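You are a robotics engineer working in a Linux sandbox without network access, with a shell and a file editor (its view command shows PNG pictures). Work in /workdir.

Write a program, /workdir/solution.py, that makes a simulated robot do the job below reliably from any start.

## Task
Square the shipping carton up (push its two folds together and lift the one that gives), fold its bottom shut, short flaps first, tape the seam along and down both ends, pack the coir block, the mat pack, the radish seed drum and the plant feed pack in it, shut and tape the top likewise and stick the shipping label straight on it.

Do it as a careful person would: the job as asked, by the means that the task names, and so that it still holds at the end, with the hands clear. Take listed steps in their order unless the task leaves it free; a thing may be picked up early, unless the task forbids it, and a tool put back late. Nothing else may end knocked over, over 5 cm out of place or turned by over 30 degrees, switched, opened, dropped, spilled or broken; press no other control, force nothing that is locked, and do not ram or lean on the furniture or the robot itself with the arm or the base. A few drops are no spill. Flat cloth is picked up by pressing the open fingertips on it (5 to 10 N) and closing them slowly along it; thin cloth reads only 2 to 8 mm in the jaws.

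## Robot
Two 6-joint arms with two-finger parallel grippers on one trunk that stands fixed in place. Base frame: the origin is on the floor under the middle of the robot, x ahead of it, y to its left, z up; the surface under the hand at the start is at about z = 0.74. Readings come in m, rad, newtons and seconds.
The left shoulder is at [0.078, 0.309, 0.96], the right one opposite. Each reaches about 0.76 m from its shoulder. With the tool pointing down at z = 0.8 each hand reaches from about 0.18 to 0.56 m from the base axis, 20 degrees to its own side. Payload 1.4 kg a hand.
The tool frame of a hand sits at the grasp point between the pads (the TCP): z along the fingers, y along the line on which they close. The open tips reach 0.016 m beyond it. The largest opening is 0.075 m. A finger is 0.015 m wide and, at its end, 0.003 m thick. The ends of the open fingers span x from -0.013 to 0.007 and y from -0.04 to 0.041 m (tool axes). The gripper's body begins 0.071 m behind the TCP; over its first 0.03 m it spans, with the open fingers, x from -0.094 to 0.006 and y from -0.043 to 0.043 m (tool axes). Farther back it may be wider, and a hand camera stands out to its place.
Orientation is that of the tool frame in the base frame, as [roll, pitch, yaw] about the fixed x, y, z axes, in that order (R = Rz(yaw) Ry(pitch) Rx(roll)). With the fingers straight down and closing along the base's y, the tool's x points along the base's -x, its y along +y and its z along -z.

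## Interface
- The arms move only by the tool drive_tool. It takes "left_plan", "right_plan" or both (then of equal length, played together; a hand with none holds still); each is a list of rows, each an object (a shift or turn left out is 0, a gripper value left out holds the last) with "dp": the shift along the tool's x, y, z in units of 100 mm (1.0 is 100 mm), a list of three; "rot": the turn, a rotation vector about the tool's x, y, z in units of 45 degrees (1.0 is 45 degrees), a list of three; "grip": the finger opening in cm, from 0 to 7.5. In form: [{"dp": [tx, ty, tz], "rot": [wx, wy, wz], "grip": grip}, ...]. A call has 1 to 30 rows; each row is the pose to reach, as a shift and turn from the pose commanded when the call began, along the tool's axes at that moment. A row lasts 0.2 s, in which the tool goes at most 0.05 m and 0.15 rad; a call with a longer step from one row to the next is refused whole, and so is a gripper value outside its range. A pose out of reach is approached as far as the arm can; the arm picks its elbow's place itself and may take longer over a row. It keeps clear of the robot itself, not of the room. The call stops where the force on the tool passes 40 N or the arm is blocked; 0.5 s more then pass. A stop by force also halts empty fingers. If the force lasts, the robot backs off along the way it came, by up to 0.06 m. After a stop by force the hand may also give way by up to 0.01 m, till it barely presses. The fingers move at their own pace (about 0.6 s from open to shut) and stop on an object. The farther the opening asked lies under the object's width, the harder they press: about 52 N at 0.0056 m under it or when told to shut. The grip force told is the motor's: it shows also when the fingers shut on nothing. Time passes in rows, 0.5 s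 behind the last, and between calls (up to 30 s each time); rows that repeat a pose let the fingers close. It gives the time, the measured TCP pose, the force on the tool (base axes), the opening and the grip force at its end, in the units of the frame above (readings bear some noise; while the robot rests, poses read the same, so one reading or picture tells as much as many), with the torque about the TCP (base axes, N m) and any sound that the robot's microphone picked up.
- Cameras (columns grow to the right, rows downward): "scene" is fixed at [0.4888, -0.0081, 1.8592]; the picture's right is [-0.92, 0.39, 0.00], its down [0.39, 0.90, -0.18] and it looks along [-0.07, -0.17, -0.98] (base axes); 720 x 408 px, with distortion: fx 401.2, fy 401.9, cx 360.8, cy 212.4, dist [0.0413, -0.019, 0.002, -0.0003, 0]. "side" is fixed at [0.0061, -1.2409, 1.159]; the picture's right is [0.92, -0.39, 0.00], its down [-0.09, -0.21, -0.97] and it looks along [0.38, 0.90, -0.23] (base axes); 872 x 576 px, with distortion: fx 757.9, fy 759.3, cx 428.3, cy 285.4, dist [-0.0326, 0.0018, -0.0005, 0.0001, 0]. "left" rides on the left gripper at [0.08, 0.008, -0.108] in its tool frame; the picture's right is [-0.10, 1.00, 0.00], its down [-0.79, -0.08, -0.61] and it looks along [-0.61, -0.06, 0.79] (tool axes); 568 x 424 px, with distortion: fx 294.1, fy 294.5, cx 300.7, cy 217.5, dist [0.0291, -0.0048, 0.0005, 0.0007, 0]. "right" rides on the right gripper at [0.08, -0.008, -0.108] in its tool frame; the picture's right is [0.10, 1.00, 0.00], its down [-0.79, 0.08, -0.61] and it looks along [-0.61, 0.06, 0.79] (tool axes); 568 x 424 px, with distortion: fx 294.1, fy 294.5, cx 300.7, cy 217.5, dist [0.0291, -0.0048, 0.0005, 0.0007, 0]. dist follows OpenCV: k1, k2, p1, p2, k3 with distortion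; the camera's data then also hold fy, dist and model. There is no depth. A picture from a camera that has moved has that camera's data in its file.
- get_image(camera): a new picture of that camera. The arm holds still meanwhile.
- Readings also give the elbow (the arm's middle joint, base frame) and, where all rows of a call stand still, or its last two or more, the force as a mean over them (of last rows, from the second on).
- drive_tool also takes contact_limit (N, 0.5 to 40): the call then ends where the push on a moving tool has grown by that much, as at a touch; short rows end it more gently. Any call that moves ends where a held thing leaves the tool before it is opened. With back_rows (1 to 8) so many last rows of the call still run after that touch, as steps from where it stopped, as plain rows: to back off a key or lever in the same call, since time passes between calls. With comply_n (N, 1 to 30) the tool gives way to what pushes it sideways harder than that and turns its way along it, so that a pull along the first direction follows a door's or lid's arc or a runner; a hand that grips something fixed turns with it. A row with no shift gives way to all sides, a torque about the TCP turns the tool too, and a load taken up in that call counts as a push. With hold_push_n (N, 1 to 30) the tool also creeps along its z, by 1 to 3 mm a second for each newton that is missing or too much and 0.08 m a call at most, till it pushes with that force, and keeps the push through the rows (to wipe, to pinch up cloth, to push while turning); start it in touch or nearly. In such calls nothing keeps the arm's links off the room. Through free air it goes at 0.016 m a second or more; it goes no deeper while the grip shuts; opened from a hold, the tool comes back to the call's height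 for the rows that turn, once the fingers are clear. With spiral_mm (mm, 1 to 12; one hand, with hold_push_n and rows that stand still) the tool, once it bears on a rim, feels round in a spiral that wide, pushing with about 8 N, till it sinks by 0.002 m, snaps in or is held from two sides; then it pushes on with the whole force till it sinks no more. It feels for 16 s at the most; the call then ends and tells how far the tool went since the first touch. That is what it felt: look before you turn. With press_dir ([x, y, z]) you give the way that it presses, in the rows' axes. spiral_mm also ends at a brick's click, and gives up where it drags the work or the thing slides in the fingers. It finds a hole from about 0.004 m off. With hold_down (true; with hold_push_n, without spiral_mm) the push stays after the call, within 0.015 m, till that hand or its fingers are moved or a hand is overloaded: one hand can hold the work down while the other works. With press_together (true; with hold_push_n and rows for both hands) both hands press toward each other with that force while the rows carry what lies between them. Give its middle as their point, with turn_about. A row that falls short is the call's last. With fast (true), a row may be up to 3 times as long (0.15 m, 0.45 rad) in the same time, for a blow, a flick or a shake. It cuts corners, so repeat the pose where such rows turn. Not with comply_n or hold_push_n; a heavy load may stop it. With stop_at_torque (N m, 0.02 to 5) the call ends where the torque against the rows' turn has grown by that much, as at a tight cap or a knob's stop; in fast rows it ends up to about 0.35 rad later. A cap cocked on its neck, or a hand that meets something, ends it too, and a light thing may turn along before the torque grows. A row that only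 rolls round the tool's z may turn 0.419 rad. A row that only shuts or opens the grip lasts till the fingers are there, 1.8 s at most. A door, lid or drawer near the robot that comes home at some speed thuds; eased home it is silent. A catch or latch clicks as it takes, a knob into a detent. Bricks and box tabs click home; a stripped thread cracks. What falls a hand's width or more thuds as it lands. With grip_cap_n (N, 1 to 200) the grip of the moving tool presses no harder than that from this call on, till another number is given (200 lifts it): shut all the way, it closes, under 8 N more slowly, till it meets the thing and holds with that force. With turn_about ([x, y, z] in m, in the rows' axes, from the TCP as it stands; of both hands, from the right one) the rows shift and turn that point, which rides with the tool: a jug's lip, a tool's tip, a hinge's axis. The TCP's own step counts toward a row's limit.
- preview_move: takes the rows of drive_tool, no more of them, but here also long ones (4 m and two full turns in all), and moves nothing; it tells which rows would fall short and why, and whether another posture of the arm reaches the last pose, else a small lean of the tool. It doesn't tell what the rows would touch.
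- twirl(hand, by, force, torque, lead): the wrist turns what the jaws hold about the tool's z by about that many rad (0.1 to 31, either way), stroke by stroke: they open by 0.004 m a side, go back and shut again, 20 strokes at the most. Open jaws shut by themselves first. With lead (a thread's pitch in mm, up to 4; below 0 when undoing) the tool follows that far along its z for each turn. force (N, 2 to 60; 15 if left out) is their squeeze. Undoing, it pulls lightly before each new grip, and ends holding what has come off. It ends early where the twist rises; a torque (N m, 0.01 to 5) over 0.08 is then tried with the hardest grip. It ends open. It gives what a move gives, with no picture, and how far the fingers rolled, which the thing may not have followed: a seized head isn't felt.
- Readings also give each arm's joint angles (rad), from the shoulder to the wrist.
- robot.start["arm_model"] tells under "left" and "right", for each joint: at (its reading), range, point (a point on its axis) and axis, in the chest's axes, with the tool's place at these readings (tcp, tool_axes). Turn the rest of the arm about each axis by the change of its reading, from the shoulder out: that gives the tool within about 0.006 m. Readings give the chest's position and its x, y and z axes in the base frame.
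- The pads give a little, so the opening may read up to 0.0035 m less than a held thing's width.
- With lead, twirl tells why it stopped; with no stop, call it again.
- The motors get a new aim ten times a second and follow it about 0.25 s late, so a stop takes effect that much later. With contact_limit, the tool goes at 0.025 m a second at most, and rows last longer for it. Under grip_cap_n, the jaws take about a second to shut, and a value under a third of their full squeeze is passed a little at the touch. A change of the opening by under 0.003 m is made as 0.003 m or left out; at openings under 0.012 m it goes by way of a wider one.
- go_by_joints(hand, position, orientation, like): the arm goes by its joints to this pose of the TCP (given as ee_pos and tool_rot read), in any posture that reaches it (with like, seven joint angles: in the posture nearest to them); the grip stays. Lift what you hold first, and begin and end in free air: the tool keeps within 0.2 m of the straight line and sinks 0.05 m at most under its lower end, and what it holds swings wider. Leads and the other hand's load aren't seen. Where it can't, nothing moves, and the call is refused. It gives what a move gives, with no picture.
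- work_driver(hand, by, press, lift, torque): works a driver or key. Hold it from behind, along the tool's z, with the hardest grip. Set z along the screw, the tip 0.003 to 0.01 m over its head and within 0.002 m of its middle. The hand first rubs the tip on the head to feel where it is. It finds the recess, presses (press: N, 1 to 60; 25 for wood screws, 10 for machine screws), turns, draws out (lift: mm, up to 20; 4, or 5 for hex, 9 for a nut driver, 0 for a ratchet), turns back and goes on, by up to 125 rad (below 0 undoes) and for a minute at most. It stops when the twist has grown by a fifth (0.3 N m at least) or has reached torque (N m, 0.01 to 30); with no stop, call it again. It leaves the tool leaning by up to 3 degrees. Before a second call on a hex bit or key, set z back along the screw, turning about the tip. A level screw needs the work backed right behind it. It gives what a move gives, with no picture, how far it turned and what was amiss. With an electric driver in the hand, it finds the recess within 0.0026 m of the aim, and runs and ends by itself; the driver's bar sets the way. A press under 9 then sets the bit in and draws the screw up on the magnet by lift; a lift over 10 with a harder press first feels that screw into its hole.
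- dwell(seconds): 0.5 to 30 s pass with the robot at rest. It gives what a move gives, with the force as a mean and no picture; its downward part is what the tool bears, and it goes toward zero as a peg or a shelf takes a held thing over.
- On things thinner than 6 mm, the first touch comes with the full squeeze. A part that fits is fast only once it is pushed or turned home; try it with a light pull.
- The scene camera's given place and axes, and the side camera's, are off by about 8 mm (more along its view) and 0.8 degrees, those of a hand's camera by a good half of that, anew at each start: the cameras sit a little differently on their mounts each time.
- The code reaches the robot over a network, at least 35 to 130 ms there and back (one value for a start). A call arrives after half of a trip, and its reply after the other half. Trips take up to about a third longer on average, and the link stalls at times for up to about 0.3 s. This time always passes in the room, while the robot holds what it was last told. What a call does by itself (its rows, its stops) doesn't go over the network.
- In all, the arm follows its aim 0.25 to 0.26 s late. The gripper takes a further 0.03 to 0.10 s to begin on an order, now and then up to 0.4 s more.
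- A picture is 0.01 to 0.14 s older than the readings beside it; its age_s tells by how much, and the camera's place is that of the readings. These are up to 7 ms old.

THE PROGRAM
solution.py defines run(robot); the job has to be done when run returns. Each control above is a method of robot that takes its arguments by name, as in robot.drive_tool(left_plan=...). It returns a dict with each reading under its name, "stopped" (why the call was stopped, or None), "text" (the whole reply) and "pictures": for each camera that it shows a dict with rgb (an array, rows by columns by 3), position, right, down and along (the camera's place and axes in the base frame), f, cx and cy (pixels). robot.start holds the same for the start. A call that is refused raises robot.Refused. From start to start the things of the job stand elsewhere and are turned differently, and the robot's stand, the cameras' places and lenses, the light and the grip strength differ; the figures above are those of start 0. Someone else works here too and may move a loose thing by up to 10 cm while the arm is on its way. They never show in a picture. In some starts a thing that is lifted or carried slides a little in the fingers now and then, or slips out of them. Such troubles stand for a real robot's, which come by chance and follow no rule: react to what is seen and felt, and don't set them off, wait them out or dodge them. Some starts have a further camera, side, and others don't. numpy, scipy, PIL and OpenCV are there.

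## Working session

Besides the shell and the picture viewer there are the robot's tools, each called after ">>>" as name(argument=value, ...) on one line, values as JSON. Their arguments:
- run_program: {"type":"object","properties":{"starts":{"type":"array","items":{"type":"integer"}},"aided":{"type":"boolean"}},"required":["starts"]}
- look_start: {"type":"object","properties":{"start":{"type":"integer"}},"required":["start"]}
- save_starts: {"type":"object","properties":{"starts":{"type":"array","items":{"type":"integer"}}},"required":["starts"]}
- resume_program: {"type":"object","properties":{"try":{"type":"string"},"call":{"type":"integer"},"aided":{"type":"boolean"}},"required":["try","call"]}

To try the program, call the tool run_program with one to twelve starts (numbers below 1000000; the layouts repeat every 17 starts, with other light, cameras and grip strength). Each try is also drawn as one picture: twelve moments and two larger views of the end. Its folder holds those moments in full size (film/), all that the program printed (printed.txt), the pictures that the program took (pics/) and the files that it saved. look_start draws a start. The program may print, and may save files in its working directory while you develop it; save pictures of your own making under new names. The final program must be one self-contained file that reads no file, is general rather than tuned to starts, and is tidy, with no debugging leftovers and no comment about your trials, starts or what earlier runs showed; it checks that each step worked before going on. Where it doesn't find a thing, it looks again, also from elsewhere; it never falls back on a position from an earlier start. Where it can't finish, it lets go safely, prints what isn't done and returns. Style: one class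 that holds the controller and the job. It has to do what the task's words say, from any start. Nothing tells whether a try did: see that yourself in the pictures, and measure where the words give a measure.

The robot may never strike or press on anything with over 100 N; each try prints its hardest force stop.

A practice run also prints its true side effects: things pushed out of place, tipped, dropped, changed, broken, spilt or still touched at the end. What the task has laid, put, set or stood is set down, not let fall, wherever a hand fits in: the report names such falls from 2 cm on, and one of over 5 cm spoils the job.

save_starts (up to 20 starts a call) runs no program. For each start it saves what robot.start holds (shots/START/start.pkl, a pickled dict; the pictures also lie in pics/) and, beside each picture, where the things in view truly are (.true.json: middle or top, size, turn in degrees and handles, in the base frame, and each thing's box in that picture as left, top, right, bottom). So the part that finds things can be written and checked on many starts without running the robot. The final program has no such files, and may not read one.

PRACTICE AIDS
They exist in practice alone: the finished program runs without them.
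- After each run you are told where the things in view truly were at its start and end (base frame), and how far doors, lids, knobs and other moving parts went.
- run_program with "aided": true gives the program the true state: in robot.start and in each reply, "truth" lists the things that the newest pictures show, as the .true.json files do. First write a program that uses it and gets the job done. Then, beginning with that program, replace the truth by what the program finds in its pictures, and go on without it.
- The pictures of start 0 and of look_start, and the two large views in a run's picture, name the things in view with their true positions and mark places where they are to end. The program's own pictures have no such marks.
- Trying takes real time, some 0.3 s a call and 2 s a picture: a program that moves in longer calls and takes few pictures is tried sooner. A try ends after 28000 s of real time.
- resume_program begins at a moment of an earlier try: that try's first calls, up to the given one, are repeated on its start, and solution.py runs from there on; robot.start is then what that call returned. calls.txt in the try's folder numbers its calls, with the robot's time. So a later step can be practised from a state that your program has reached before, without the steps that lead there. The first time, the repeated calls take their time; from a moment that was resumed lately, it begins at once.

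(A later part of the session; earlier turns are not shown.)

```bash
cd /workdir && cat off.py | head -80; cat dev.py | head -120
```

```text
"""offline helpers: from off import *"""
import glob,os,json,sys
os.chdir('/workdir')
exec(compile(''.join(open(f).read() for f in sorted(glob.glob('src/[0-8]*.py')))+open('dev.py').read(),'/workdir/lib.py','exec'))
os.system('rm -f v/a.png; cat src/[0-8]*.py dev.py > lib.py')
np.set_printoptions(precision=3,suppress=True,linewidth=200)
def log(*a): QUIET or print(*[np.round(x,3).tolist() if isinstance(x,(np.ndarray,float)) else x for x in a])
def load(f):
    v,st=pickle.loads(zlib.decompress(open(f,'rb').read())); s=Packer.__new__(Packer); vars(s).update(st)
    for a in s.arms.values(): a.error=np.r_[a.error,0][:13]
    v.open=v.open.astype(np.float32); v.tints=relative_tints(v,s.table_z); v.maps={}; v.nearness=0*v.open; up(s); v.warmth=warmth(v.rgb); s.rehearsal=None
    return s,v
def views(d,cam=''): return sorted(glob.glob(f'runs/{d}/view*{cam}.pk'))
def shot(n):
    return Packer(Record(start=pickle.load(open(f'shots/{n}/start.pkl','rb'))))
def truth(n): return {t['name']:t for f in glob.glob(f'shots/{n}/pics/*.true.json') for t in json.load(open(f))['things']}
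def mont(ims,cols,w,out='v/a.png'):
    ims=[cv2.resize(i,(w,int(i.shape[0]*w/i.shape[1])),interpolation=cv2.INTER_AREA if w<i.shape[1] else cv2.INTER_CUBIC) for i in ims]; h=max(i.shape[0] for i in ims)
    ims=[np.pad(i,((0,h-i.shape[0]),(0,0),(0,0))) for i in ims]; ims+=[ims[0]*0]*(-len(ims)%cols)
    cv2.imwrite(out,np.vstack([np.hstack(ims[i:i+cols]) for i in range(0,len(ims),cols)])[...,::-1])
def masked(v):
    im=v.rgb.copy(); cv2.drawContours(im,cv2.findContours(v.open.astype(np.uint8),cv2.RETR_LIST,cv2.CHAIN_APPROX_NONE)[0],-1,(0,255,255),1); return im
def dots(im,P,col=(255,0,0),r=1):
    for p in np.reshape(P,(-1,2)): cv2.circle(im,np.round(p*16).astype(int).tolist(),int(r*16),col,-1,cv2.LINE_AA,4)
    return im
def text(im,t): cv2.putText(im,str(t),(4,22),0,0.7,(255,255,0),2); return im
def scene(n):
    """a Dev controller for a layout, filled from truth, arms stowed"""
    s=shot(n); s.__class__=Dev; T={k.replace('shipping carton ',''):t for k,t in truth(n).items()}
    s.robot=Record(T=T,fake=True); s.things={k:true_thing(T,k) for k in LOOKS if true_thing(T,k)}; s.table_z=min(t['foot_top_z'][0] for t in T.values() if 'foot_top_z' in t)
    for h in SIDE: s.arms[h].q=vec(-75*DEG,-.35,2,.9,np.pi/2,0)
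    return s
SCENES=pickle.load(open('scenes.pk','rb'))
def full(n):
    s=shot(n); s.table_z,th=SCENES[n]; s.things=dict(th); s.table=s.things.pop('table')
    for h in SIDE: s.arms[h].q=vec(-75*DEG,-.35,2,.9,np.pi/2,0)
    return s
def mark(r,n):
    _,name,st,T=pickle.loads(zlib.decompress(open(glob.glob(f'runs/{r}*/mark_{n}.pk')[0],'rb').read())); s=Packer.__new__(Packer); vars(s).update(st); s.T=T; up(s); return s
def marks(r):
    import re
    return sorted(int(re.findall(r'mark_(\d+)',f)[0]) for f in glob.glob(f'runs/{r}/mark_*.pk'))
def up(s):
    for k,t in s.things.items(): t.size=getattr(t,'size',GOODS.get(k))
    if isinstance(s.packed,set): s.packed={}
    s.fallen=getattr(s,'fallen',set())
def drymark(n,text,k=0):
    b=[x for x in open(f'/tmp/dry/{n}/log.txt').read().split('\n== ')[1:] if text in x][k]
    _,name,st,T=pickle.loads(zlib.decompress(open(f'/tmp/dry/{n}/mark_{b.split()[0]}.pk','rb').read())); s=Packer.__new__(Packer); vars(s).update(st); up(s); return s


# ======== DEV ========
import pickle, time, traceback, zlib
LOG = None
def log(*a):
    global LOG
    if LOG is None: LOG = open('log.txt', 'w')
    if not QUIET: print(*[np.round(x, 3).tolist() if isinstance(x, (np.ndarray, float, tuple, list)) else x for x in a], file=LOG, flush=True)
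QUIET = []
mm = lambda v: ','.join(str(int(round(x * 1000))) for x in v)
NAMES = {'gun': 'green tape gun', 'feeder': 'label feeder', 'carton': 'shipping carton'}
class Spy:
    def __init__(s, robot): s.r = robot; s.n = 0; s.T = {}; s.start = robot.start; s.Refused = robot.Refused; s.now = {}; s.fake = type(robot).__name__ == 'Fake'; s.take(robot.start)
    def take(s, r):
        s.now = {t['name'].replace('shipping carton ', ''): t | {'n': s.n} for t in r.get('truth') or []}; s.T.update(s.now)
    def __getattr__(s, k):
        def f(**kw):
            s.n += 1; r = getattr(s.r, k)(**kw); s.take(r); return r
        return f
def true_thing(T, k):
    t = T.get(NAMES.get(k, k))
    if not t: return None
    R = rot(Z, t['yaw'] + 90 * (k in ('feeder', 'leaflet'))); p = vec(*t['centre'][:2], t['foot_top_z'][0])
    if k == 'carton': return Record(kind=k, angle=2, flaps={}, R=R, p=p + .006 * Z + 0.075 * R[:, 0])
    return Record(kind=k, size=GOODS.get(k), p=vec(*t['handles'][0]) if k == 'gun' else p - R @ vec(0.0965 * (k == 'leaflet'), 0, 0), R=R)
class Dev(Packer):
    def rehearse(s, *a):
        QUIET.append(1)
        try: return super().rehearse(*a)
        finally: QUIET.pop()
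    def imagine(s, states):
        r = s.rehearsal; a = r.room, r.gap, r.apart; super().imagine(states); r.why = getattr(r, 'why', {})
        for k, x, y in zip('rga', a, (r.room, r.gap, r.apart)):
            if y < x: r.why[k] = ''.join(h[0] for h in states) + next(' %s:%d' % (f.name, f.lineno) for f in traceback.extract_stack()[::-1] if f.name not in ('imagine', 'move', 'play', 'travel', 'go', 'shift', 'lift_off'))
    def imagine_carton(s):
        r = s.rehearsal; a = r.gap; super().imagine_carton(); r.why = getattr(r, 'why', {})
        if r.gap < a: r.why['c'] = round(r.gap, 3).item(), int(r.carton.angle), mm(r.carton.p)
    def send(s, paths, options):
        try: super().send(paths, options)
        except Trouble: s.tell(paths); raise
    def play(s, states, **o):
        if not s.rehearsal: s.near(states)
        super().play(states, **o); s.rehearsal or s.tell(states)
    def near(s, states):
        B = {h: s.balls(h, np.array([r[0] for r in rows]), max(r[1] for r in rows)) for h, rows in states.items()}; o = {}
        for h, b in B.items():
            c, r = b[..., :3], b[..., 3]; blunt = b.shape[-2] - FINGER_BALLS - len(s.arms[h].held)
            o[h[0] + ':table'] = (c[..., 2] - r - s.table_z)[:, :blunt].min()
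            o[h[0] + ':body'] = min((box_distance(c[:, 5:], x) - r[:, 5:]).min() for x in ROBOT_BODY)
            o['arms'] = ball_gap(b, B.get(OTHER[h], s.balls(OTHER[h]))).min()
            for k, t in s.things.items():
                n = blunt - 12 if k in ('carton', 'gun') or norm(t.p - c[:, -1]).min() < 0.06 or k == 'feeder' and len(s.taped) == 2 else None
                o[h[0] + ':' + k[:4]] = min((box_distance(c[:, 5:n], x) - r[:, 5:n]).min() for x in solid(t)) + (k == 'carton')
        o = {k: round(v * 1000) for k, v in o.items() if v < 0.004}
        if o: log('NEAR', [f.name + ':%d' % f.lineno for f in traceback.extract_stack()[::-1] if f.name not in ('near', 'move', 'play', 'go', 'shift', 'lift_off', 'set_grip', 'settle', 'travel', 'grasp', 'release')][0], str(o))
    def tell(s, paths):
        l = s.reading; o = ''
        for h in paths:
            a, b = s.pose(h), s.aim(h)
            o += f" {h[0].upper()} {mm(a.p)} e{mm(a.p - b.p)} r{norm(unspin(a.R @ b.R.T)) / DEG:.0f} F{mm(vec(*l[h + '_ft_force']) / 1000)} g{1000 * s.gap(h):.0f}"
            L = s.arms[h].load; t = L and s.robot.now.get(NAMES.get(L.thing.kind, L.thing.kind))
            if t:
                R = a.R @ L.R.T; p = a.p - R @ L.p
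                o += f" [{mm((t['handles'][0] - p if L.thing.kind == 'gun' else t['centre'] - p - R[:, 2] * GOODS[L.thing.kind][2] / 2) @ R)} t{t['tilt']}" + (f" c{mm((t['centre'] - p) @ R)}]" if L.thing.kind == 'gun' else ']')
        log(f" {s.robot.n} {l['clock']:.0f}s{o}")
        for k, v in l.items():
            if not (k.startswith(('left_', 'right_', 'chest')) or k in ('text', 'clock', 'pictures', 'truth', 'arm_model') or 'joints allow' in k or 'stopped in' in k or 'stops so far' in k or v is None or v == 'rip'): log('    !', k, ':', str(v))
        s.box()
    def box(s):
        T = s.robot.T; f = lambda k: '%d' % T[k]['now'] if k in T else '.'
        o = ' '.join(e[0] + ':' + ','.join(f(f'{w} {e} flap') for w in ('left', 'right', 'front', 'back')) for e in ('bottom', 'top')) + ' w' + f('left wall' if 'left wall' in T else 'right wall')
        b = T.get('shipping carton')
        if b: o += f" {b['centre']} y{b['yaw']:.0f} t{b['tilt']}"
        if T and o != getattr(s, '_o', None): log('      box', o)
        s._o = o
    def tell_spot(s, k, f, sure):
        t = true_thing(s.robot.T, k); o = f"{k[:4]} {f.score:.2f}/{f.seen:.1f}" + ' NO' * (not sure) + (' SIZE ' + mm(f.size) if k in GOODS and any(f.size != GOODS[k]) else '')
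        per = 360 if k in ('gun', 'feeder') else 180 if k not in GOODS or GOODS[k][0] > GOODS[k][1] else 1e-3 if 'drum' in k else 90
        return o + ('' if not f.score else f" err {mm((f.p - t.p) @ t.R)} {wrap(heading(f.R[:, 0]) - heading(t.R[:, 0]), per):.0f}" if t else f" at {mm(f.p[:2])} {heading(f.R[:, 0]):.0f}")
    def tell_carton(s, c):
        T = {k: t for k, t in s.robot.T.items() if t.get('n', 0) > s.robot.n - 6}; P = dict(zip(carton_plates(c), placed(carton_plates(c).values(), c.p, c.R)))
        E = [P[w].centre - T[n]['centre'] for w in WALLS for n in [w + ' wall' if w != 'front' else 'shipping carton'] if n in T]; s.box()
        return (f"{c.score:.2f}/{c.count} at {mm(c.p)} y{heading(c.R[:, 0]):.0f} w{c.angle:.0f} " + ' '.join(','.join('%d' % c.flaps.get((w, e), 0) for w in ('left', 'right', 'front', 'back')) for e in (-1, 1))
                + (f" err {mm(np.mean(E, 0))} max {np.abs(E).max() * 1000:.0f}" if E else ''))
    def where(s, e): return ' '.join(f.name + ':%d' % f.lineno for f in traceback.extract_tb(e.__traceback__)[1:])
    def look(s, camera):
        v = super().look(camera); s.keep(v); return v
    def keep(s, v):
        if not s.robot.fake: open(f'view{s.robot.n:04d}_{v.camera}.pk', 'wb').write(zlib.compress(pickle.dumps((changed(v, tints=None, warmth=None, nearness=None, maps={}), s.state() | {'T': s.robot.T})), 1))
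    def pic(s, *cs):
        for c in cs:
            try: s.robot.get_image(camera=c)
            except s.robot.Refused: pass
        s.box()
    def state(s): return {k: v for k, v in vars(s).items() if k not in ('robot', 'first_view', 'reading')} | {'zones': {}, 'reading': {k: v for k, v in s.reading.items() if k.startswith(('left_', 'right_', 'clock'))}}
    def mark(s, name):
        if 'side' in s.robot.start['pictures'] or getattr(s, '_side', 0): s._side = 1; s.pic('side')
        log('==', s.robot.n, name); open(f'mark_{s.robot.n}.pk', 'wb').write(zlib.compress(pickle.dumps((s.robot.n, name, s.state(), s.robot.T))))
        if globals().get('STOP', '~') in name: raise SystemError('stop')
def run(robot):
    t0 = time.time(); spy = Spy(robot); C = globals().get('Dry', Dev)
    try:
        if 'STATE' in globals():
            s = C.__new__(C); spy.n, name, st, T = pickle.loads(zlib.decompress(STATE)); vars(s).update(globals().get('NEW', {}) | st); s.robot = spy; spy.T = T
            if spy.fake:
                for h in SIDE: robot.setp(h, *s.arms[h].command); robot.st[h + '_finger_gap'] = s.gap(h)
            if s.work: s.zones['work'] = s.rehearse(Packer.closing_steps, s.work)
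            else: s.plan_work()
            s.work_on(); s.stow(*SIDE)
        else:
            s = C(spy); s.keep(s.first_view); s.do_job()
        if s.label: log('DONE')
    except Exception as e:
        log('EXC', repr(e), Dev.where(0, e)); s.pic('side', 'scene')
    finally:
        log('real', round(time.time() - t0), 'cpu', round(time.process_time()), 'clock', s.reading['clock'])
```

```bash
cd /workdir && export OMP_NUM_THREADS=1 && cat > t1.py <<'E'
from off import *
for n in map(int,sys.argv[1].split(',')):
    s=full(n); s.__class__=Dev; s.robot=Record(T={},fake=True)
    print(n,end=' '); s.plan_work()
E
(python3 t1.py 0,2,4,6,8,10,12,14,16,28,35 > /tmp/o1 2>&1 & python3 t1.py 1,3,5,7,9,11,13,15,23,32 > /tmp/o2 2>&1; wait); sort -n /tmp/o1 /tmp/o2 | cut -c1-190 | head -30
```

```text
0    work [0.425, -0.09] -30.0 1.014 0.1 0.019 0.009 {'c': (0.053, 88, '425,-90,877'), 'r': 'lr tumble:1467', 'a': 'lr fold_pair:1501', 'g': 'lr tumble:1467'}
1    work [0.425, -0.03] -24.0 0.833 0.113 0.018 0.009 {'c': (0.018, 88, '425,-30,866'), 'r': 'r tumble:1463', 'a': 'lr fold_pair:1501'}
2    work [0.425, -0.03] -24.0 1.052 0.098 0.018 0.009 {'c': (0.039, 88, '425,-30,860'), 'r': 'lr tumble:1467', 'a': 'lr fold_pair:1501', 'g': 'rl guide_gun:1654'}
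3    work [0.425, -0.03] -24.0 0.76 0.125 0.018 0.009 {'c': (0.13, 88, '425,-30,873'), 'r': 'lr tumble:1467', 'a': 'lr fold_pair:1501', 'g': 'rl guide_gun:1654'}
4    work [0.425, -0.03] -24.0 1.052 0.098 0.018 0.009 {'c': (0.064, 88, '425,-30,864'), 'r': 'lr tumble:1467', 'a': 'lr fold_pair:1501', 'g': 'rl guide_gun:1654'}
5    work [0.425, -0.03] -24.0 0.76 0.125 0.018 0.009 {'c': (0.125, 88, '425,-30,871'), 'r': 'lr tumble:1467', 'a': 'lr fold_pair:1501', 'g': 'rl guide_gun:1654'}
6    work [0.44, -0.03] -24.0 1.569 0.137 0.009 0.009 {'c': (0.009, 88, '440,-30,874'), 'r': 'lr tumble:1467', 'a': 'lr fold_pair:1501'}
7    work [0.425, -0.03] -24.0 1.052 0.098 0.018 0.009 {'c': (0.052, 88, '425,-30,862'), 'r': 'lr tumble:1467', 'a': 'lr fold_pair:1501', 'g': 'rl guide_gun:1654'}
8    work [0.425, 0.03] -17.0 0.81 0.135 0.013 0.009 {'c': (0.091, 88, '425,30,876'), 'r': 'r tumble:1463', 'a': 'lr fold_pair:1501', 'g': 'lr tumble:1467'}
9    work [0.44, 0.0] -22.0 0.872 0.15 0.013 0.009 {'c': (0.013, 88, '440,0,873'), 'r': 'lr tumble:1467', 'a': 'lr fold_pair:1501'}
10    work [0.425, -0.03] -24.0 0.76 0.125 0.018 0.009 {'c': (0.097, 88, '425,-30,873'), 'r': 'lr tumble:1467', 'a': 'lr fold_pair:1501', 'g': 'rl guide_gun:1654'}
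11    work [0.425, -0.03] -24.0 0.78 0.125 0.014 0.009 {'c': (0.014, 88, '425,-30,871'), 'r': 'lr tumble:1467', 'a': 'lr fold_pair:1501'}
12    work [0.425, -0.03] -24.0 1.052 0.098 0.018 0.009 {'c': (0.099, 88, '425,-30,864'), 'r': 'lr tumble:1467', 'a': 'lr fold_pair:1501', 'g': 'rl guide_gun:1654'}
13    work [0.425, -0.03] -24.0 0.76 0.125 0.018 0.009 {'c': (0.127, 88, '425,-30,871'), 'r': 'lr tumble:1467', 'a': 'lr fold_pair:1501', 'g': 'rl guide_gun:1654'}
14    work [0.425, -0.03] -24.0 1.052 0.098 0.018 0.009 {'c': (0.082, 88, '426,-29,876'), 'r': 'lr tumble:1467', 'a': 'lr fold_pair:1501', 'g': 'rl guide_gun:1654'}
15    work [0.44, -0.03] -24.0 0.752 0.133 0.017 0.009 {'c': (0.017, 88, '440,-30,872'), 'r': 'r tumble:1463', 'a': 'lr fold_pair:1501'}
16    work [0.425, -0.03] -24.0 1.052 0.098 0.018 0.009 {'c': (0.115, 88, '425,-30,864'), 'r': 'lr tumble:1467', 'a': 'lr fold_pair:1501', 'g': 'rl guide_gun:1654'}
23    work [0.425, -0.03] -24.0 0.916 0.106 0.018 0.009 {'c': (0.057, 88, '425,-30,863'), 'r': 'r tumble:1463', 'a': 'lr fold_pair:1501', 'g': 'rl guide_gun:1654'}
28    work [0.425, -0.03] -24.0 0.76 0.125 0.018 0.009 {'c': (0.065, 88, '426,-29,892'), 'r': 'lr tumble:1467', 'a': 'lr fold_pair:1501', 'g': 'rl guide_gun:1654'}
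32    work [0.425, -0.12] -33.0 1.344 0.085 0.017 0.009 {'c': (0.02, 88, '425,-120,869'), 'r': 'lr tumble:1467', 'a': 'lr fold_pair:1501', 'g': 'lr tumble:1467'}
35    work [0.41, -0.18] -41.0 6.196 0.038 0.003 0.009 {'c': (0.027, 88, '410,-180,859'), 'r': 'r tumble:1463', 'a': 'lr fold_pair:1501', 'g': 'r tumble:1463'}
```

```bash
cd /workdir && CUT=200 ./S 088_start35 | grep -v "^   =" | head -90
```

```text
   calibrated 0.857
   work [0.41, -0.18] -41.0 6.681 0.047 0.002 0.009 {'c': (0.018, 88, '410,-180,858'), 'r': 'r tumble:1457', 'a': 'lr fold_pair:1495', 'g': 'r tumble:1457'}
   squaring [0.353, -0.352, 0.737] -121.177 0.0 0.64 0.201 0.01 0.133 {'r': 'l carry_carton:1416', 'g': 'lr bend:1340', 'a': 'l carry_carton:1423'}
>> moving the mat pack aside
   confirm mat  1.00/1.0 err -1,-1,-1 -1
TROUBLE the mat pack is not in the fingers relocate:1880 pick:1803 grasp:1794
   carton 0.97/466 at 351,-351,739 y-121 w1 0,0,0,0 0,0,0,0 err -1,1,0 max 1
   squaring [0.351, -0.351, 0.739] -121.279 0.0 0.604 0.198 0.01 0.133 {'r': 'l carry_carton:1416', 'g': 'lr bend:1340', 'a': 'l carry_carton:1423'}
>> laying the tape gun ready
   confirm None
   carton 0.96/482 at 352,-351,739 y-121 w2 0,0,0,0 0,0,0,0 err -1,1,1 max 2
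   squaring [0.352, -0.351, 0.739] -121.176 0.0 0.564 0.199 0.01 0.133 {'r': 'l carry_carton:1416', 'g': 'lr bend:1340', 'a': 'l carry_carton:1423'}
>> squaring the carton
   confirm 0.98/297 at 353,-352,738 y-121 w2 0,0,0,0 0,0,0,0 err 0,0,-1 max 1
TROUBLE stopped in row 2 (left hand): the force on the tool passed its limit at 40 N ; the commanded pose is now the measured one square_up:1367 bend:1340 go:1336 move:684 
   carton 0.99/398 at 362,-340,737 y-121 w1 0,0,0,0 0,0,0,0 err 0,0,-2 max 3
   squaring [0.34, -0.28, 0.737] -110.0 0.495 7.146 0.112 -0.002 0.113 {'r': 'l carry_carton:1416', 'g': 'l carry_carton:1418', 'a': 'lr lay_out:1299'}
>> sliding the carton
   confirm 0.92/240 at 364,-339,738 y-121 w2 0,0,0,0 0,0,0,0 err 1,1,-1 max 2
   carton 0.86/374 at 346,-285,738 y-106 w1 0,0,0,0 0,0,0,0 err 0,-1,-1 max 2
   squaring [0.346, -0.285, 0.738] -106.048 0.0 6.81 0.169 -0.004 0.136 {'g': 'l carry_carton:1418', 'a': 'l carry_carton:1423', 'r': 'l carry_carton:1416', 'c': (0.0, 135, '384,-152,787')}
>> squaring the carton
   confirm 0.86/233 at 346,-285,737 y-106 w1 0,0,0,0 0,0,0,0 err 0,-1,-1 max 2
   guesses [0.06, 0.5, 0.13, 0.95, 0.96, 0.26, 0.16] 0.963
   carton 0.96/322 at 352,-187,737 y-117 w1 -4,-5,2,0 0,0,0,0 err 0,1,-2 max 3
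   squaring [0.34, -0.28, 0.737] -110.0 0.591 6.889 0.117 -0.002 0.083 {'r': 'l carry_carton:1416', 'g': 'l carry_carton:1418', 'a': 'lr lay_out:1297', 'c': (0.013, 1, '349,-210,737')}
>> sliding the carton
   confirm 0.77/238 at 352,-185,737 y-118 w1 -4,-5,2,0 0,0,0,0 err 0,3,-2 max 4
   carton 0.87/390 at 346,-272,738 y-107 w1 -4,-5,2,0 0,0,0,0 err 0,0,-1 max 2
   squaring [0.4, -0.28, 0.738] -80.0 0.725 9.456 0.236 -0.005 0.096 {'r': 'r square_up:1371', 'g': 'l carry_carton:1416', 'a': 'l carry_carton:1416', 'c': (0.005, 110, '381,-171,805')}
>> moving the coir block aside
   confirm coir 1.00/1.0 err 4,-1,-1 0
   carton 0.92/393 at 346,-271,737 y-107 w1 -4,-5,2,0 0,0,0,0 err -1,1,-3 max 3
   squaring [0.4, -0.28, 0.737] -80.0 0.73 9.459 0.236 -0.005 0.096 {'r': 'r square_up:1371', 'g': 'l carry_carton:1416', 'a': 'l carry_carton:1416', 'c': (0.005, 110, '381,-171,805')}
>> sliding the carton
   confirm 0.78/225 at 347,-271,737 y-106 w1 -4,-5,2,0 0,0,0,0 err 1,0,-2 max 2
   carton 0.97/377 at 395,-281,738 y-85 w1 -4,-5,2,0 0,0,0,0 err 0,-1,-1 max 2
   squaring [0.395, -0.281, 0.738] -85.377 0.0 6.081 0.212 -0.007 0.109 {'g': 'l square_up:1348', 'a': 'l carry_carton:1416', 'r': 'r square_up:1371', 'c': (-0.007, 135, '384,-144,787')}
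>> squaring the carton
   confirm 0.89/302 at 396,-281,737 y-86 w1 -4,-5,2,0 0,0,0,0 err 1,0,-2 max 3
   carton 0.84/395 at 392,-199,811 y-82 w92 0,-4,7,0 2,0,-1,0 err -1,0,0 max 2
   squaring [0.392, -0.199, 0.811] -82.48 0.0 -3.693 0.245 -0.001 0.114 {'r': 'l carry_carton:1418', 'g': 'l carry_carton:1416', 'a': 'l carry_carton:1416'}
>> standing the carton bottom up at -90 degrees
   confirm 0.79/229 at 393,-199,809 y-83 w92 0,0,0,-1 0,0,-1,0 err -1,0,-2 max 2
   carton 0.82/625 at 383,-175,857 y-90 w90 2,-1,1,0 2,1,2,0 err 0,2,-2 max 2
>> folding the bottom's short flaps
   confirm 0.78/475 at 385,-174,856 y-90 w90 1,-1,0,0 1,0,1,-1 err 1,2,-3 max 3
   carton 0.80/527 at 387,-176,856 y-89 w88 89,87,0,1 1,0,1,1 err 2,0,-3 max 3
>> standing the carton bottom up at -41 degrees
   confirm 0.74/249 at 383,-177,857 y-90 w88 90,88,1,-1 1,3,4,-1 err -2,-1,-2 max 3
   carton 0.77/451 at 398,-181,856 y-42 w88 89,85,-1,-1 3,2,3,0 err 0,1,-3 max 3
>> folding the bottom's long flaps
   confirm 0.73/327 at 399,-181,856 y-42 w88 88,85,-1,-1 3,-2,1,0 err 1,1,-3 max 3
   guesses [0.05, 0.05, 0.21, 0.21, 0.07, 0.06, 0.03] 0.211
   carton 0.21/313 at 418,-342,858 y-119 w86 89,85,55,56 8,2,3,0 err 23,-13,-56 max 201
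TROUBLE the carton is not to be made out observe:1244 find_carton:1233
   guesses [0.04, 0.04, 0.78, 0.52] 0.779
   carton 0.78/326 at 404,-314,857 y-120 w90 89,85,48,52 1,0,2,0 err -2,-1,-2 max 186
>> setting the carton straight
TROUBLE no pose of the right hand reaches there tumble:1446 rate:865
   carton 0.85/470 at 406,-314,858 y-119 w89 90,85,42,51 0,2,2,2 err 0,-1,-1 max 187
>> setting the carton straight
TROUBLE no pose of the right hand reaches there tumble:1446 rate:865
   carton 0.92/572 at 404,-313,858 y-120 w90 91,85,40,52 0,1,3,2 err -2,0,-1 max 186
>> setting the carton straight
TROUBLE no pose of the right hand reaches there tumble:1446 rate:865
   carton 0.77/442 at 405,-315,859 y-120 w89 91,85,40,51 0,3,1,1 err -1,-2,0 max 188
>> setting the carton straight
TROUBLE no pose of the right hand reaches there tumble:1446 rate:865
   carton 0.91/554 at 404,-313,858 y-120 w90 92,85,40,52 1,1,3,1 err -2,0,-1 max 186
>> setting the carton straight
TROUBLE no pose of the right hand reaches there tumble:1446 rate:865
   carton 0.90/574 at 404,-313,858 y-120 w90 93,85,40,52 1,1,3,2 err -2,0,-1 max 186
>> setting the carton straight
TROUBLE no pose of the right hand reaches there tumble:1446 rate:865
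   carton 0.94/553 at 405,-313,858 y-120 w89 93,85,40,52 0,1,3,2 err -2,0,-1 max 186
>> setting the carton straight
TROUBLE no pose of the right hand reaches there tumble:1446 rate:865
   carton 0.85/458 at 406,-315,858 y-120 w89 93,85,39,53 0,0,2,1 err -1,-2,-1 max 188
EXC setting the carton straight does not work work_on:2175
real 2208 cpu 465 clock 1197.0
```

```bash
cd /workdir && cat src/75_goods.py src/78_label.py
```

```text
    # ------------------------------------------------------------ picking and placing

    def raised(self, hand, way, height):
        """The pose so much higher, with the fingers pointing outward as far as the arm needs to get there."""
        p = way.p + height * Z
        R = rot(unit(np.cross(p - arm_foot(hand), Z)), np.arange(0, 60, 3)) @ way.R
        return way._replace(p=p, R=R[np.argmax(true_inverse(p, R, hand, self.arms[hand].error)[1] > 0.15)])

    def pinch(self, hand, name, offset=0.0, best_tilt=0, leeway=40):
        """The best pose to pinch one of the goods near its top; hold is the pose once the pads have squared it."""
        good, size = self.things[name], self.things[name].size
        yaw, tilt, skew, sway, short = grid(range(0, 360, 15 if is_round(good) else 90 if size[0] - size[1] < 0.004 else 180), range(-20, 71, 5),
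                                            (0,) if is_round(good) else range(-30, 31, 10), range(-16, 17, 8), (0,) if offset else (0, 0.14, 0.28))
        yaw = yaw + heading(good.R[:, 0])
        tip = good.p + rot(Z, yaw)[..., 0] * (tilt / 7000 - offset - short * size[0])[:, None] + (size[2] - 0.009 - np.abs(sway) / 3000)[:, None] * Z
        R = rot(Z, yaw + skew) @ rot(X, sway) @ leaning(0, tilt, 0)
        cost = ((tilt - best_tilt) ** 2 + (2.5 * skew) ** 2 + (5 * sway) ** 2) / leeway ** 2 + (short / 0.18) ** 2
        best = self.rate(hand, (tip - R @ TIP)[:, None], R[:, None], 0.075, cost, ("table",), (name, "arm"), ample=0.015, spare=0.2)[0]
        k = best.index
        return changed(best, hand=hand, hold=by_tip(tip[k], leaning(yaw[k], tilt[k], yaw[k])))

    def grasp(self, hand, name, hold, width, force=200):
        """Shuts the fingers on a thing; hold is the pose that the tool then has in the thing's axes."""
        opening = self.arms[hand].grip
        self.settle(hand)
        self.set_grip(hand, 0, force)
        if abs(self.gap(hand) - width) > 0.008:
            self.set_grip(hand, opening)
            self.missed = name
            raise Trouble(f"the {name} is not in the fingers")
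        self.arms[hand].load = Record(thing=self.things.pop(name), width=width, p=hold.p, R=hold.R)

    def pick(self, name, pinch):
        good, size, hand, way, hold = self.things[name], self.things[name].size, pinch.hand, pinch.ways[0], pinch.hold
        hold = Way((hold.p - good.p) @ good.R, good.R.T @ hold.R)
        self.travel(**{hand: self.raised(hand, Way(way.p - 0.045 * way.R[:, 2], way.R, 0.075), 0.015)})
        way = way._replace(p=way.p + self.confirm(name, hand).p - good.p)
        self.move(0.06, **{hand: way})
        self.grasp(hand, name, hold, size[1], 12)
        balls = np.linspace(-0.5, 0.5, 3)[:, None] * (size[0] - size[1]) * X + size[2] / 2 * Z
        self.arms[hand].held = np.c_[(balls - hold.p) @ hold.R, [0.6 * size[1]] * 3]
        self.move(0.08, **{hand: self.raised(hand, way, 0.06)})

    def release(self, hand, place, wider):
        arm = self.arms[hand]
        self.set_grip(hand, min(arm.load.width + wider, 0.075))
        self.unload(hand)
        self.things[place.kind] = place

    def unload(self, hand):
        arm = self.arms[hand]
        arm.load, arm.held, arm.weight, arm.contact = None, np.zeros((0, 4)), 0.0, TIP

    def put_down(self, hand, place):
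        arm = self.arms[hand]
        way = Way(place.p + place.R @ arm.load.p, place.R @ arm.load.R)
        self.travel(**{hand: self.raised(hand, way, 0.05)})
        self.move(0.05, **{hand: way})
        arm.weight = 0.0
        self.move(**{hand: way._replace(push=-2 * Z)})
        self.release(hand, place, 0.03)
        self.move(**{hand: self.raised(hand, way, 0.06)})

    def in_the_way(self):
        """The goods that lie where the work will be, the worst first, or far off behind it."""
        goods = [self.things[name] for name in GOODS if name in self.things]
        gaps = {good.kind: self.zone_gap(lattice(solid(good)[0], 3)).min() for good in goods}
        far = [good.kind for good in goods if norm((good.p - arm_foot(self.nearer_hand(good.p)))[:2]) > 0.6]
        return sorted((name for name in gaps if name in far or gaps[name] < 0.012 - 0.012 * self.tries[f"moving the {name} aside"]), key=gaps.get)

    def steering(self, name, hand, sense, tilt, steps):
        """Poses in which the straight edge of one finger pushes an oblong by its end, curving toward the arm as its reach allows."""
        good, foot = self.things[name], arm_foot(hand)
        places, yaws = [good.p], [heading(good.R[:, 0] * sense * np.cross(good.p - foot, good.R[:, 0])[2])]

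        def poses(place, yaw, behind=0.0, up=0.0):
            R = leaning(yaw - 90 * sense, tilt, yaw - (63 + tilt) * sense)
            edge = place + rot(Z, yaw) @ vec(-good.size[0] / 2 - behind, (up - 0.018) * sense, 0.02 + up)
            return edge - R @ vec(0.007, -0.0375 * sense, 0.016), R

        while len(yaws) < steps and cos(yaws[-1] - heading(foot - places[-1])) < cos(45):
            yaw = yaws[-1] + sense * np.linspace(3.2, 0, 9)
            places.append(places[-1] + 0.01 * rot(Z, yaws[-1])[:, 0])
            room = true_inverse(*poses(places[-1], yaw), hand, self.arms[hand].error)[1]
            yaws.append(yaw[np.minimum(room, 0.045).argmax()])
        p, R = map(np.array, zip(poses(places[0], yaws[0], 0.01, 0.04), poses(places[0], yaws[0], 0.01), *map(poses, places, yaws),
                                 poses(places[-1], yaws[-1], 0.015, 0.04)))
        free = self.free_room(np.array(places) + 0.01 * Z, (name,))[3:].min(initial=1) - good.size[0] / 2
        best = self.rate(hand, p[None], R[None], 0.075, 20 * max(1 - free / 0.02, 0) ** 2, ("table",), (name, "arm"), ample=0.02, spare=0.04)[0]
        return changed(best, cost=best.cost + norm(places[-1] - foot) / 0.012, place=changed(good, p=places[-1], R=rot(Z, yaws[-1])))

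    def steer(self, name, hand):
        """Brings an oblong nearer that lies too far off and too crosswise to be pinched."""
        best = cheapest(lambda choice: self.steering(name, hand, *choice), product((1, -1), (81, 77, 72, 66, 60, 54), (14, 10, 7)))
        log('   steer', best.cost, best.room, best.gap, best.place.p, heading(best.place.R[:, 0]))
        self.make_way(OTHER[hand], best.balls)
        self.travel(**{hand: best.ways[0]._replace(grip=0.075)})
        self.confirm(name, hand)
        self.missed = name
        self.move(0.04, **{hand: best.ways})
        self.things[name] = best.place

    def relocate(self, name, taker=None):
        """Sets one of the goods down at a free spot, handy for the hand that is to take it next."""
        good = self.things[name]
        size, near = good.size, self.nearer_hand(good.p)
        outward = (good.p - arm_foot(near)) * (1, 1, 0)
        if size[0] > 0.07 and norm(outward) > 0.68 - 0.015 * self.tries[f"moving the {name} aside"] and abs(unit(outward) @ good.R[:, 0]) < cos(50):
            return self.steer(name, near)
        x, y = grid(np.arange(0.2, 0.8, 0.025), np.arange(-0.8, 0.81, 0.025))
        spots = np.c_[x, y, 0 * x + self.table_z]
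        around = spots[:, None] + np.vstack([circle(norm(size[:2]) / 2, height)[::3] for height in (0.005, size[2])])
        gap = np.min([self.free_room(around, (name,)).min(1), self.zone_gap(around).min(1),
                      *[norm(spots - self.things[other].p) - 0.085 for other in GOODS if other in self.things and other != name]], 0)

        def plan(hand):
            pinch, away = self.pinch(hand, name), (spots - arm_foot(taker or hand))[:, :2]
            cost = 6 * np.maximum(1 - gap / 0.04, 0) ** 2 + ((norm(away) - 0.36) / 0.12) ** 2 + 2 * norm(spots - good.p)
            cost += (np.maximum(-SIDE[hand] * y, 0) / 0.1) ** 2
            k, turn = grid(np.argsort(cost + 50 * np.maximum(norm(spots - arm_foot(hand)) - 0.65, 0))[:60], range(-60, 61, 15))
            turns = rot(Z, heading(away[k]) - heading(-pinch.hold.R[:, 0]) + turn)
            p, R = (spots[k] + turns @ (pinch.hold.p - good.p))[:, None] + vec(ZERO, 0.05 * Z), turns[:, None] @ ([pinch.hold.R] * 2)
            put = self.rate(hand, p, R, 0.075, cost[k] + (turn / 70) ** 2, ("table",), (name, "arm"), ample=0.02)[0]
            return Record(cost=pinch.cost + put.cost, pinch=pinch, balls=np.vstack([pinch.balls, put.balls]),
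                          place=changed(good, p=spots[k[put.index]], R=turns[put.index] @ good.R))

        best = cheapest(plan, SIDE)
        log('   relocate', best.pinch.hand, best.place.p, best.cost, best.pinch.cost, best.pinch.gap)
        self.make_way(OTHER[best.pinch.hand], best.balls)
        self.pick(name, best.pinch)
        self.put_down(best.pinch.hand, best.place)

    def slot_pose(self, hand, name, slot):
        """How the hand gets lowest over a place in the carton, whose opening is hardly larger than it."""
        lid, size = self.lid(), self.things[name].size
        oblong = size[0] > 0.07
        yaw, skew, tilt, sway, offset, fall = grid((90, 270) if oblong else range(0, 360, 90), (0,) if oblong else range(-40, 41, 20),
                                                   range(-15, 16, 5), range(-12, 13, 4), (0.015, 0.028) if oblong else (0,), (0.006, 0.013, 0.02, 0.03))
        R = lid.R @ leaning(yaw + skew, tilt, yaw + skew) @ rot(X, sway)
        p = slot + (2 * CARD + fall + size[2] / 2)[:, None] * Z + apply(R, offset[:, None] * X + (0.009 - size[2] / 2) * Z - TIP)
        best = self.rate(hand, p[:, None] + vec(0, 0.02, 0.04, 0.065)[:, None] * Z, np.repeat(R[:, None], 4, 1), size[1] + 0.004,
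                         (fall / 0.015) ** 2 + (sway / 20) ** 2 + (tilt / 20) ** 2 + (skew / 60) ** 2, ignore=(name, "arm"), ample=0.01, spare=0.12)[0]
        log('   slot', [a[best.index].item() for a in (yaw, skew, tilt, sway, offset, fall)])
        return changed(best, tilt=tilt[best.index], offset=offset[best.index])

    def pack(self, name):
        """Sets one of the goods in its place in the carton or, if it lies awkwardly for that, somewhere handier first."""
        good, lid = self.things[name], self.lid()
        slot = vec(*lid.at(*SLOTS[name], 0)[:2], self.table_z)

        def plan(hand):
            put = self.slot_pose(hand, name, slot)
            with suppress(Trouble):
                pinch = self.pinch(hand, name, put.offset, put.tilt, 12)
                if pinch.cost < 3 + 2 * self.tries[f"packing the {name}"]:
                    return Record(cost=put.cost + pinch.cost, hand=hand, put=put, pinch=pinch)
            return Record(cost=put.cost + 10 + 10 * norm(good.p - arm_foot(hand)), hand=hand, pinch=None)

        best = cheapest(plan, SIDE)
        log('   pack', best.hand, best.cost, best.pinch and (round(best.put.cost, 1), round(best.put.gap, 3), round(best.put.room, 2), round(best.pinch.gap, 3)))
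        if not best.pinch:
            return self.relocate(name, best.hand)
        hand, (low, *_, high) = best.hand, best.put.ways
        entry = self.raised(hand, low, HEIGHT + FLAP)
        self.stow(OTHER[hand], outward=20)
        self.pick(name, best.pinch)
        self.travel(**{hand: entry})
        self.confirm("carton", hand)
        self.move(0.08, **{hand: high})
        self.settle(hand)
        self.move(0.04, **{hand: low})
        self.release(hand, changed(good, p=slot + 2 * CARD * Z, R=lid.R @ rot(Z, 90)), 0.01)
        self.packed[name] = self.things.pop(name)
        self.move(0.08, **{hand: [high, entry]})

    # ------------------------------------------------------------ the label

    @staticmethod
    def peel_poses(middle, R, bend, azimuth, flip):
        """Tool poses that pinch the end of a flat label, bent up by bend, and peel it off."""
        bend, azimuth, flip = (np.reshape(a, (-1, 1)) for a in (bend, azimuth, flip))
        chord = (bend + 10 * cos(bend)) * vec(0.03, 0.19, 0.4, 0.7, 1, 1)
        span = LABEL[0] - vec(0.013, 0.015, 0.015, 0.014, 0.013, 0.013)
        tip = np.stack([LABEL[0] / 2 - span * cos(chord), -np.clip(azimuth / 1600, -0.025, 0.025) + 0 * chord,
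                        span * sin(chord) + vec(0, 0, 0, 0, 0, 0.04)], -1)
        tool = R @ rot(Y, bend + 0 * chord) @ rot(Z, azimuth) @ np.column_stack([Y, Z, X]) @ rot(Z, flip)
        return middle + tip @ R.T - tool @ TIP, tool

    def label_plans(self, place):
        """Grasps that serve both at the feeder and on the carton. The fingers come from above or along their own line."""
        feeder, (bend, back) = self.things["feeder"], grid(range(20, 66, 5), (0.015, 0))
        for hand, azimuth, flip in product(SIDE, range(-70, 71, 10), (0, 180)):
            cost = ((bend - 35) / 25) ** 2 + (azimuth / 60) ** 2 - back / 0.03
            p, R = self.peel_poses(feeder.p + feeder.R @ vec(-0.026, 0, FEEDER[2]), feeder.R, bend, azimuth, flip)
            above = p[:, 0] + np.where(back[:, None], 0.035 * Z - back[:, None] * feeder.R[:, 0], -0.04 * R[:, 0, :, 2])
            with suppress(Trouble):
                take = self.rate(hand, np.hstack([above[:, None], p]), np.hstack([R[:, :1], R]), 0.055, cost, ("feeder",), ("arm",))[0]
                put = self.rate(hand, *self.peel_poses(place, self.lid().R, bend, azimuth, flip), 0.02, cost, ("carton",), ("arm",))[0]
                yield Record(cost=take.cost + put.cost, gap=take.gap, hand=hand, place=place, take=take.ways, put=put.ways,
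                             opening=min(0.04 / sin(bend[take.index]), 0.065) if back[take.index] else 0.025 + 0.026 * sin(bend[take.index]))

    def press_pose(self, hand, points):
        """Poses of two fingertips that press on points of the lid."""
        way, tilt, flip = (a[:, None] for a in grid(range(-120, 121, 15), range(0, 61, 10), (0, 180)))
        R = self.lid().R @ leaning(way, tilt + np.zeros(len(points)), way + flip)
        return self.rate(hand, points + 0.003 * Z - R @ TIP, R, 0.036, (sin(way) ** 2 + (tilt / 40) ** 2)[:, 0], ("carton",))[0].ways

    def nudge_feeder(self):
        """Pushes the feeder a little outward, by the straight edges of the open fingers, to make room for the hand."""
        self.hunt("feeder")
        feeder = self.things["feeder"]
        hand, out = self.nearer_hand(feeder.p), feeder.R[:, 1] * np.sign(feeder.R[:, 1] @ feeder.p)
        above, beside, touch = (by_tip(feeder.p - away * out + height * Z, leaning(heading(out), 10, heading(-out)), 0.075)
                                for away, height in ((0.087, 0.1), (0.082, 0.025), (0.067, 0.025)))
        self.travel(**{hand: above})
        self.move(0.05, **{hand: [beside, touch]})
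        self.nudged, self.missed = True, "feeder"
        for force in np.arange(0, 26, 1.3):
            self.move(0.03, **{hand: touch._replace(p=touch.p + 0.03 * out, push=force * out)})
            if (self.pose(hand).p - touch.p) @ out > 0.033:
                break
        self.move(0.05, **{hand: [touch, above]})

    def stick_label(self):
        plans = sorted(self.label_plans(self.lid().at(0, 0.02, CARD / 2)), key=lambda plan: plan.cost)
        if not self.nudged and not any(plan.gap > 0.003 for plan in plans):
            return self.nudge_feeder()
        best = cheapest(lambda plan: self.rehearse(Packer.lay_label, plan, plan.cost), plans[self.tries["sticking the label on"] // 3:][:8])
        log('   label', best.choice.hand, best.choice.cost, best.cost, best.room, best.gap, best.apart, best.choice.opening, best.why)
        self.lay_label(best.choice)

    def lay_label(self, plan):
        """One hand peels the label off and rolls it onto the carton; the other holds it there and presses it on."""
        lid, feeder, place = self.lid(), self.things["feeder"], plan.place
        hand, other, (above, first, second, *peel) = plan.hand, OTHER[plan.hand], plan.take
        self.stow(other)
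        self.travel(**{hand: above._replace(grip=plan.opening)})
        self.confirm("feeder", hand)
        self.move(0.04, **{hand: first})
        self.settle(hand)
        self.set_grip(hand, 0.68 * plan.opening)
        self.move(0.04, **{hand: second._replace(grip=0.012)})
        self.set_grip(hand, 0)
        self.move(0.04, **{hand: peel})
        loose = feeder.p + feeder.R @ vec(0.02, 0, FEEDER[2] + 0.06)
        self.arms[hand].held = np.r_[(loose - peel[-1].p) @ peel[-1].R, 0.045][None]
        self.travel(**{hand: plan.put[-1]})
        self.settle(hand)
        self.move(0.03, **{hand: plan.put[-2:0:-1]})
        self.arms[hand].held = np.zeros((0, 4))
        above, way = self.press_pose(other, place + 0.03 * lid.R[:, 0] + vec(0.03, 0)[:, None] * Z)
        self.travel(**{other: above._replace(grip=0.036)})
        self.move(0.05, **{other: [way, way._replace(push=-10 * Z)]})
        self.set_grip(hand, 0.015)
        self.shift(hand, -0.04 * lid.R[:, 0], 0.03)
        self.stow(hand)
        self.lift_off(other, 0.015)
        dabs = self.press_pose(other, place + np.linspace(0.05, -0.05, 9)[:, None] * lid.R[:, 0])
        self.travel(**{other: dabs[0]._replace(p=dabs[0].p + 0.015 * Z)})
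        self.move(0.07, **{other: [Way(way.p + up * Z, way.R, None, -force * Z) for way in dabs
                                   for up, force in ((0.01, 0), (0, 0), (0, 9), (0, 0), (0.01, 0))]})
        self.lift_off(other)

    def find_label(self, views):
        """The label, if it lies on the lid."""
        lid = self.lid()
        found = search(views, [("white", rim(*LABEL - 0.006, 0)), ("-white", rim(*LABEL + 0.01, 0))], lid.p[2] + CARD / 2,
                       lambda p: norm(p - lid.p) < 0.08)
        log('   check label', found.score, found.score and ((found.p - lid.p) @ lid.R).round(3), found.score and wrap(heading(found.R[:, 0]) - lid.yaw, 180))
        return found if found.score > 0.68 else None
```

```bash
cd /workdir && python3 - <<'E'
from ed import *
sub('''            if folded(LONG) and astray > 4:
''','''            if folded(LONG) and astray > 4 and self.tries["setting the carton straight"] < 2:
''')
E
./mk - && wc -l solution.py
```

```text
2342 solution.py
```

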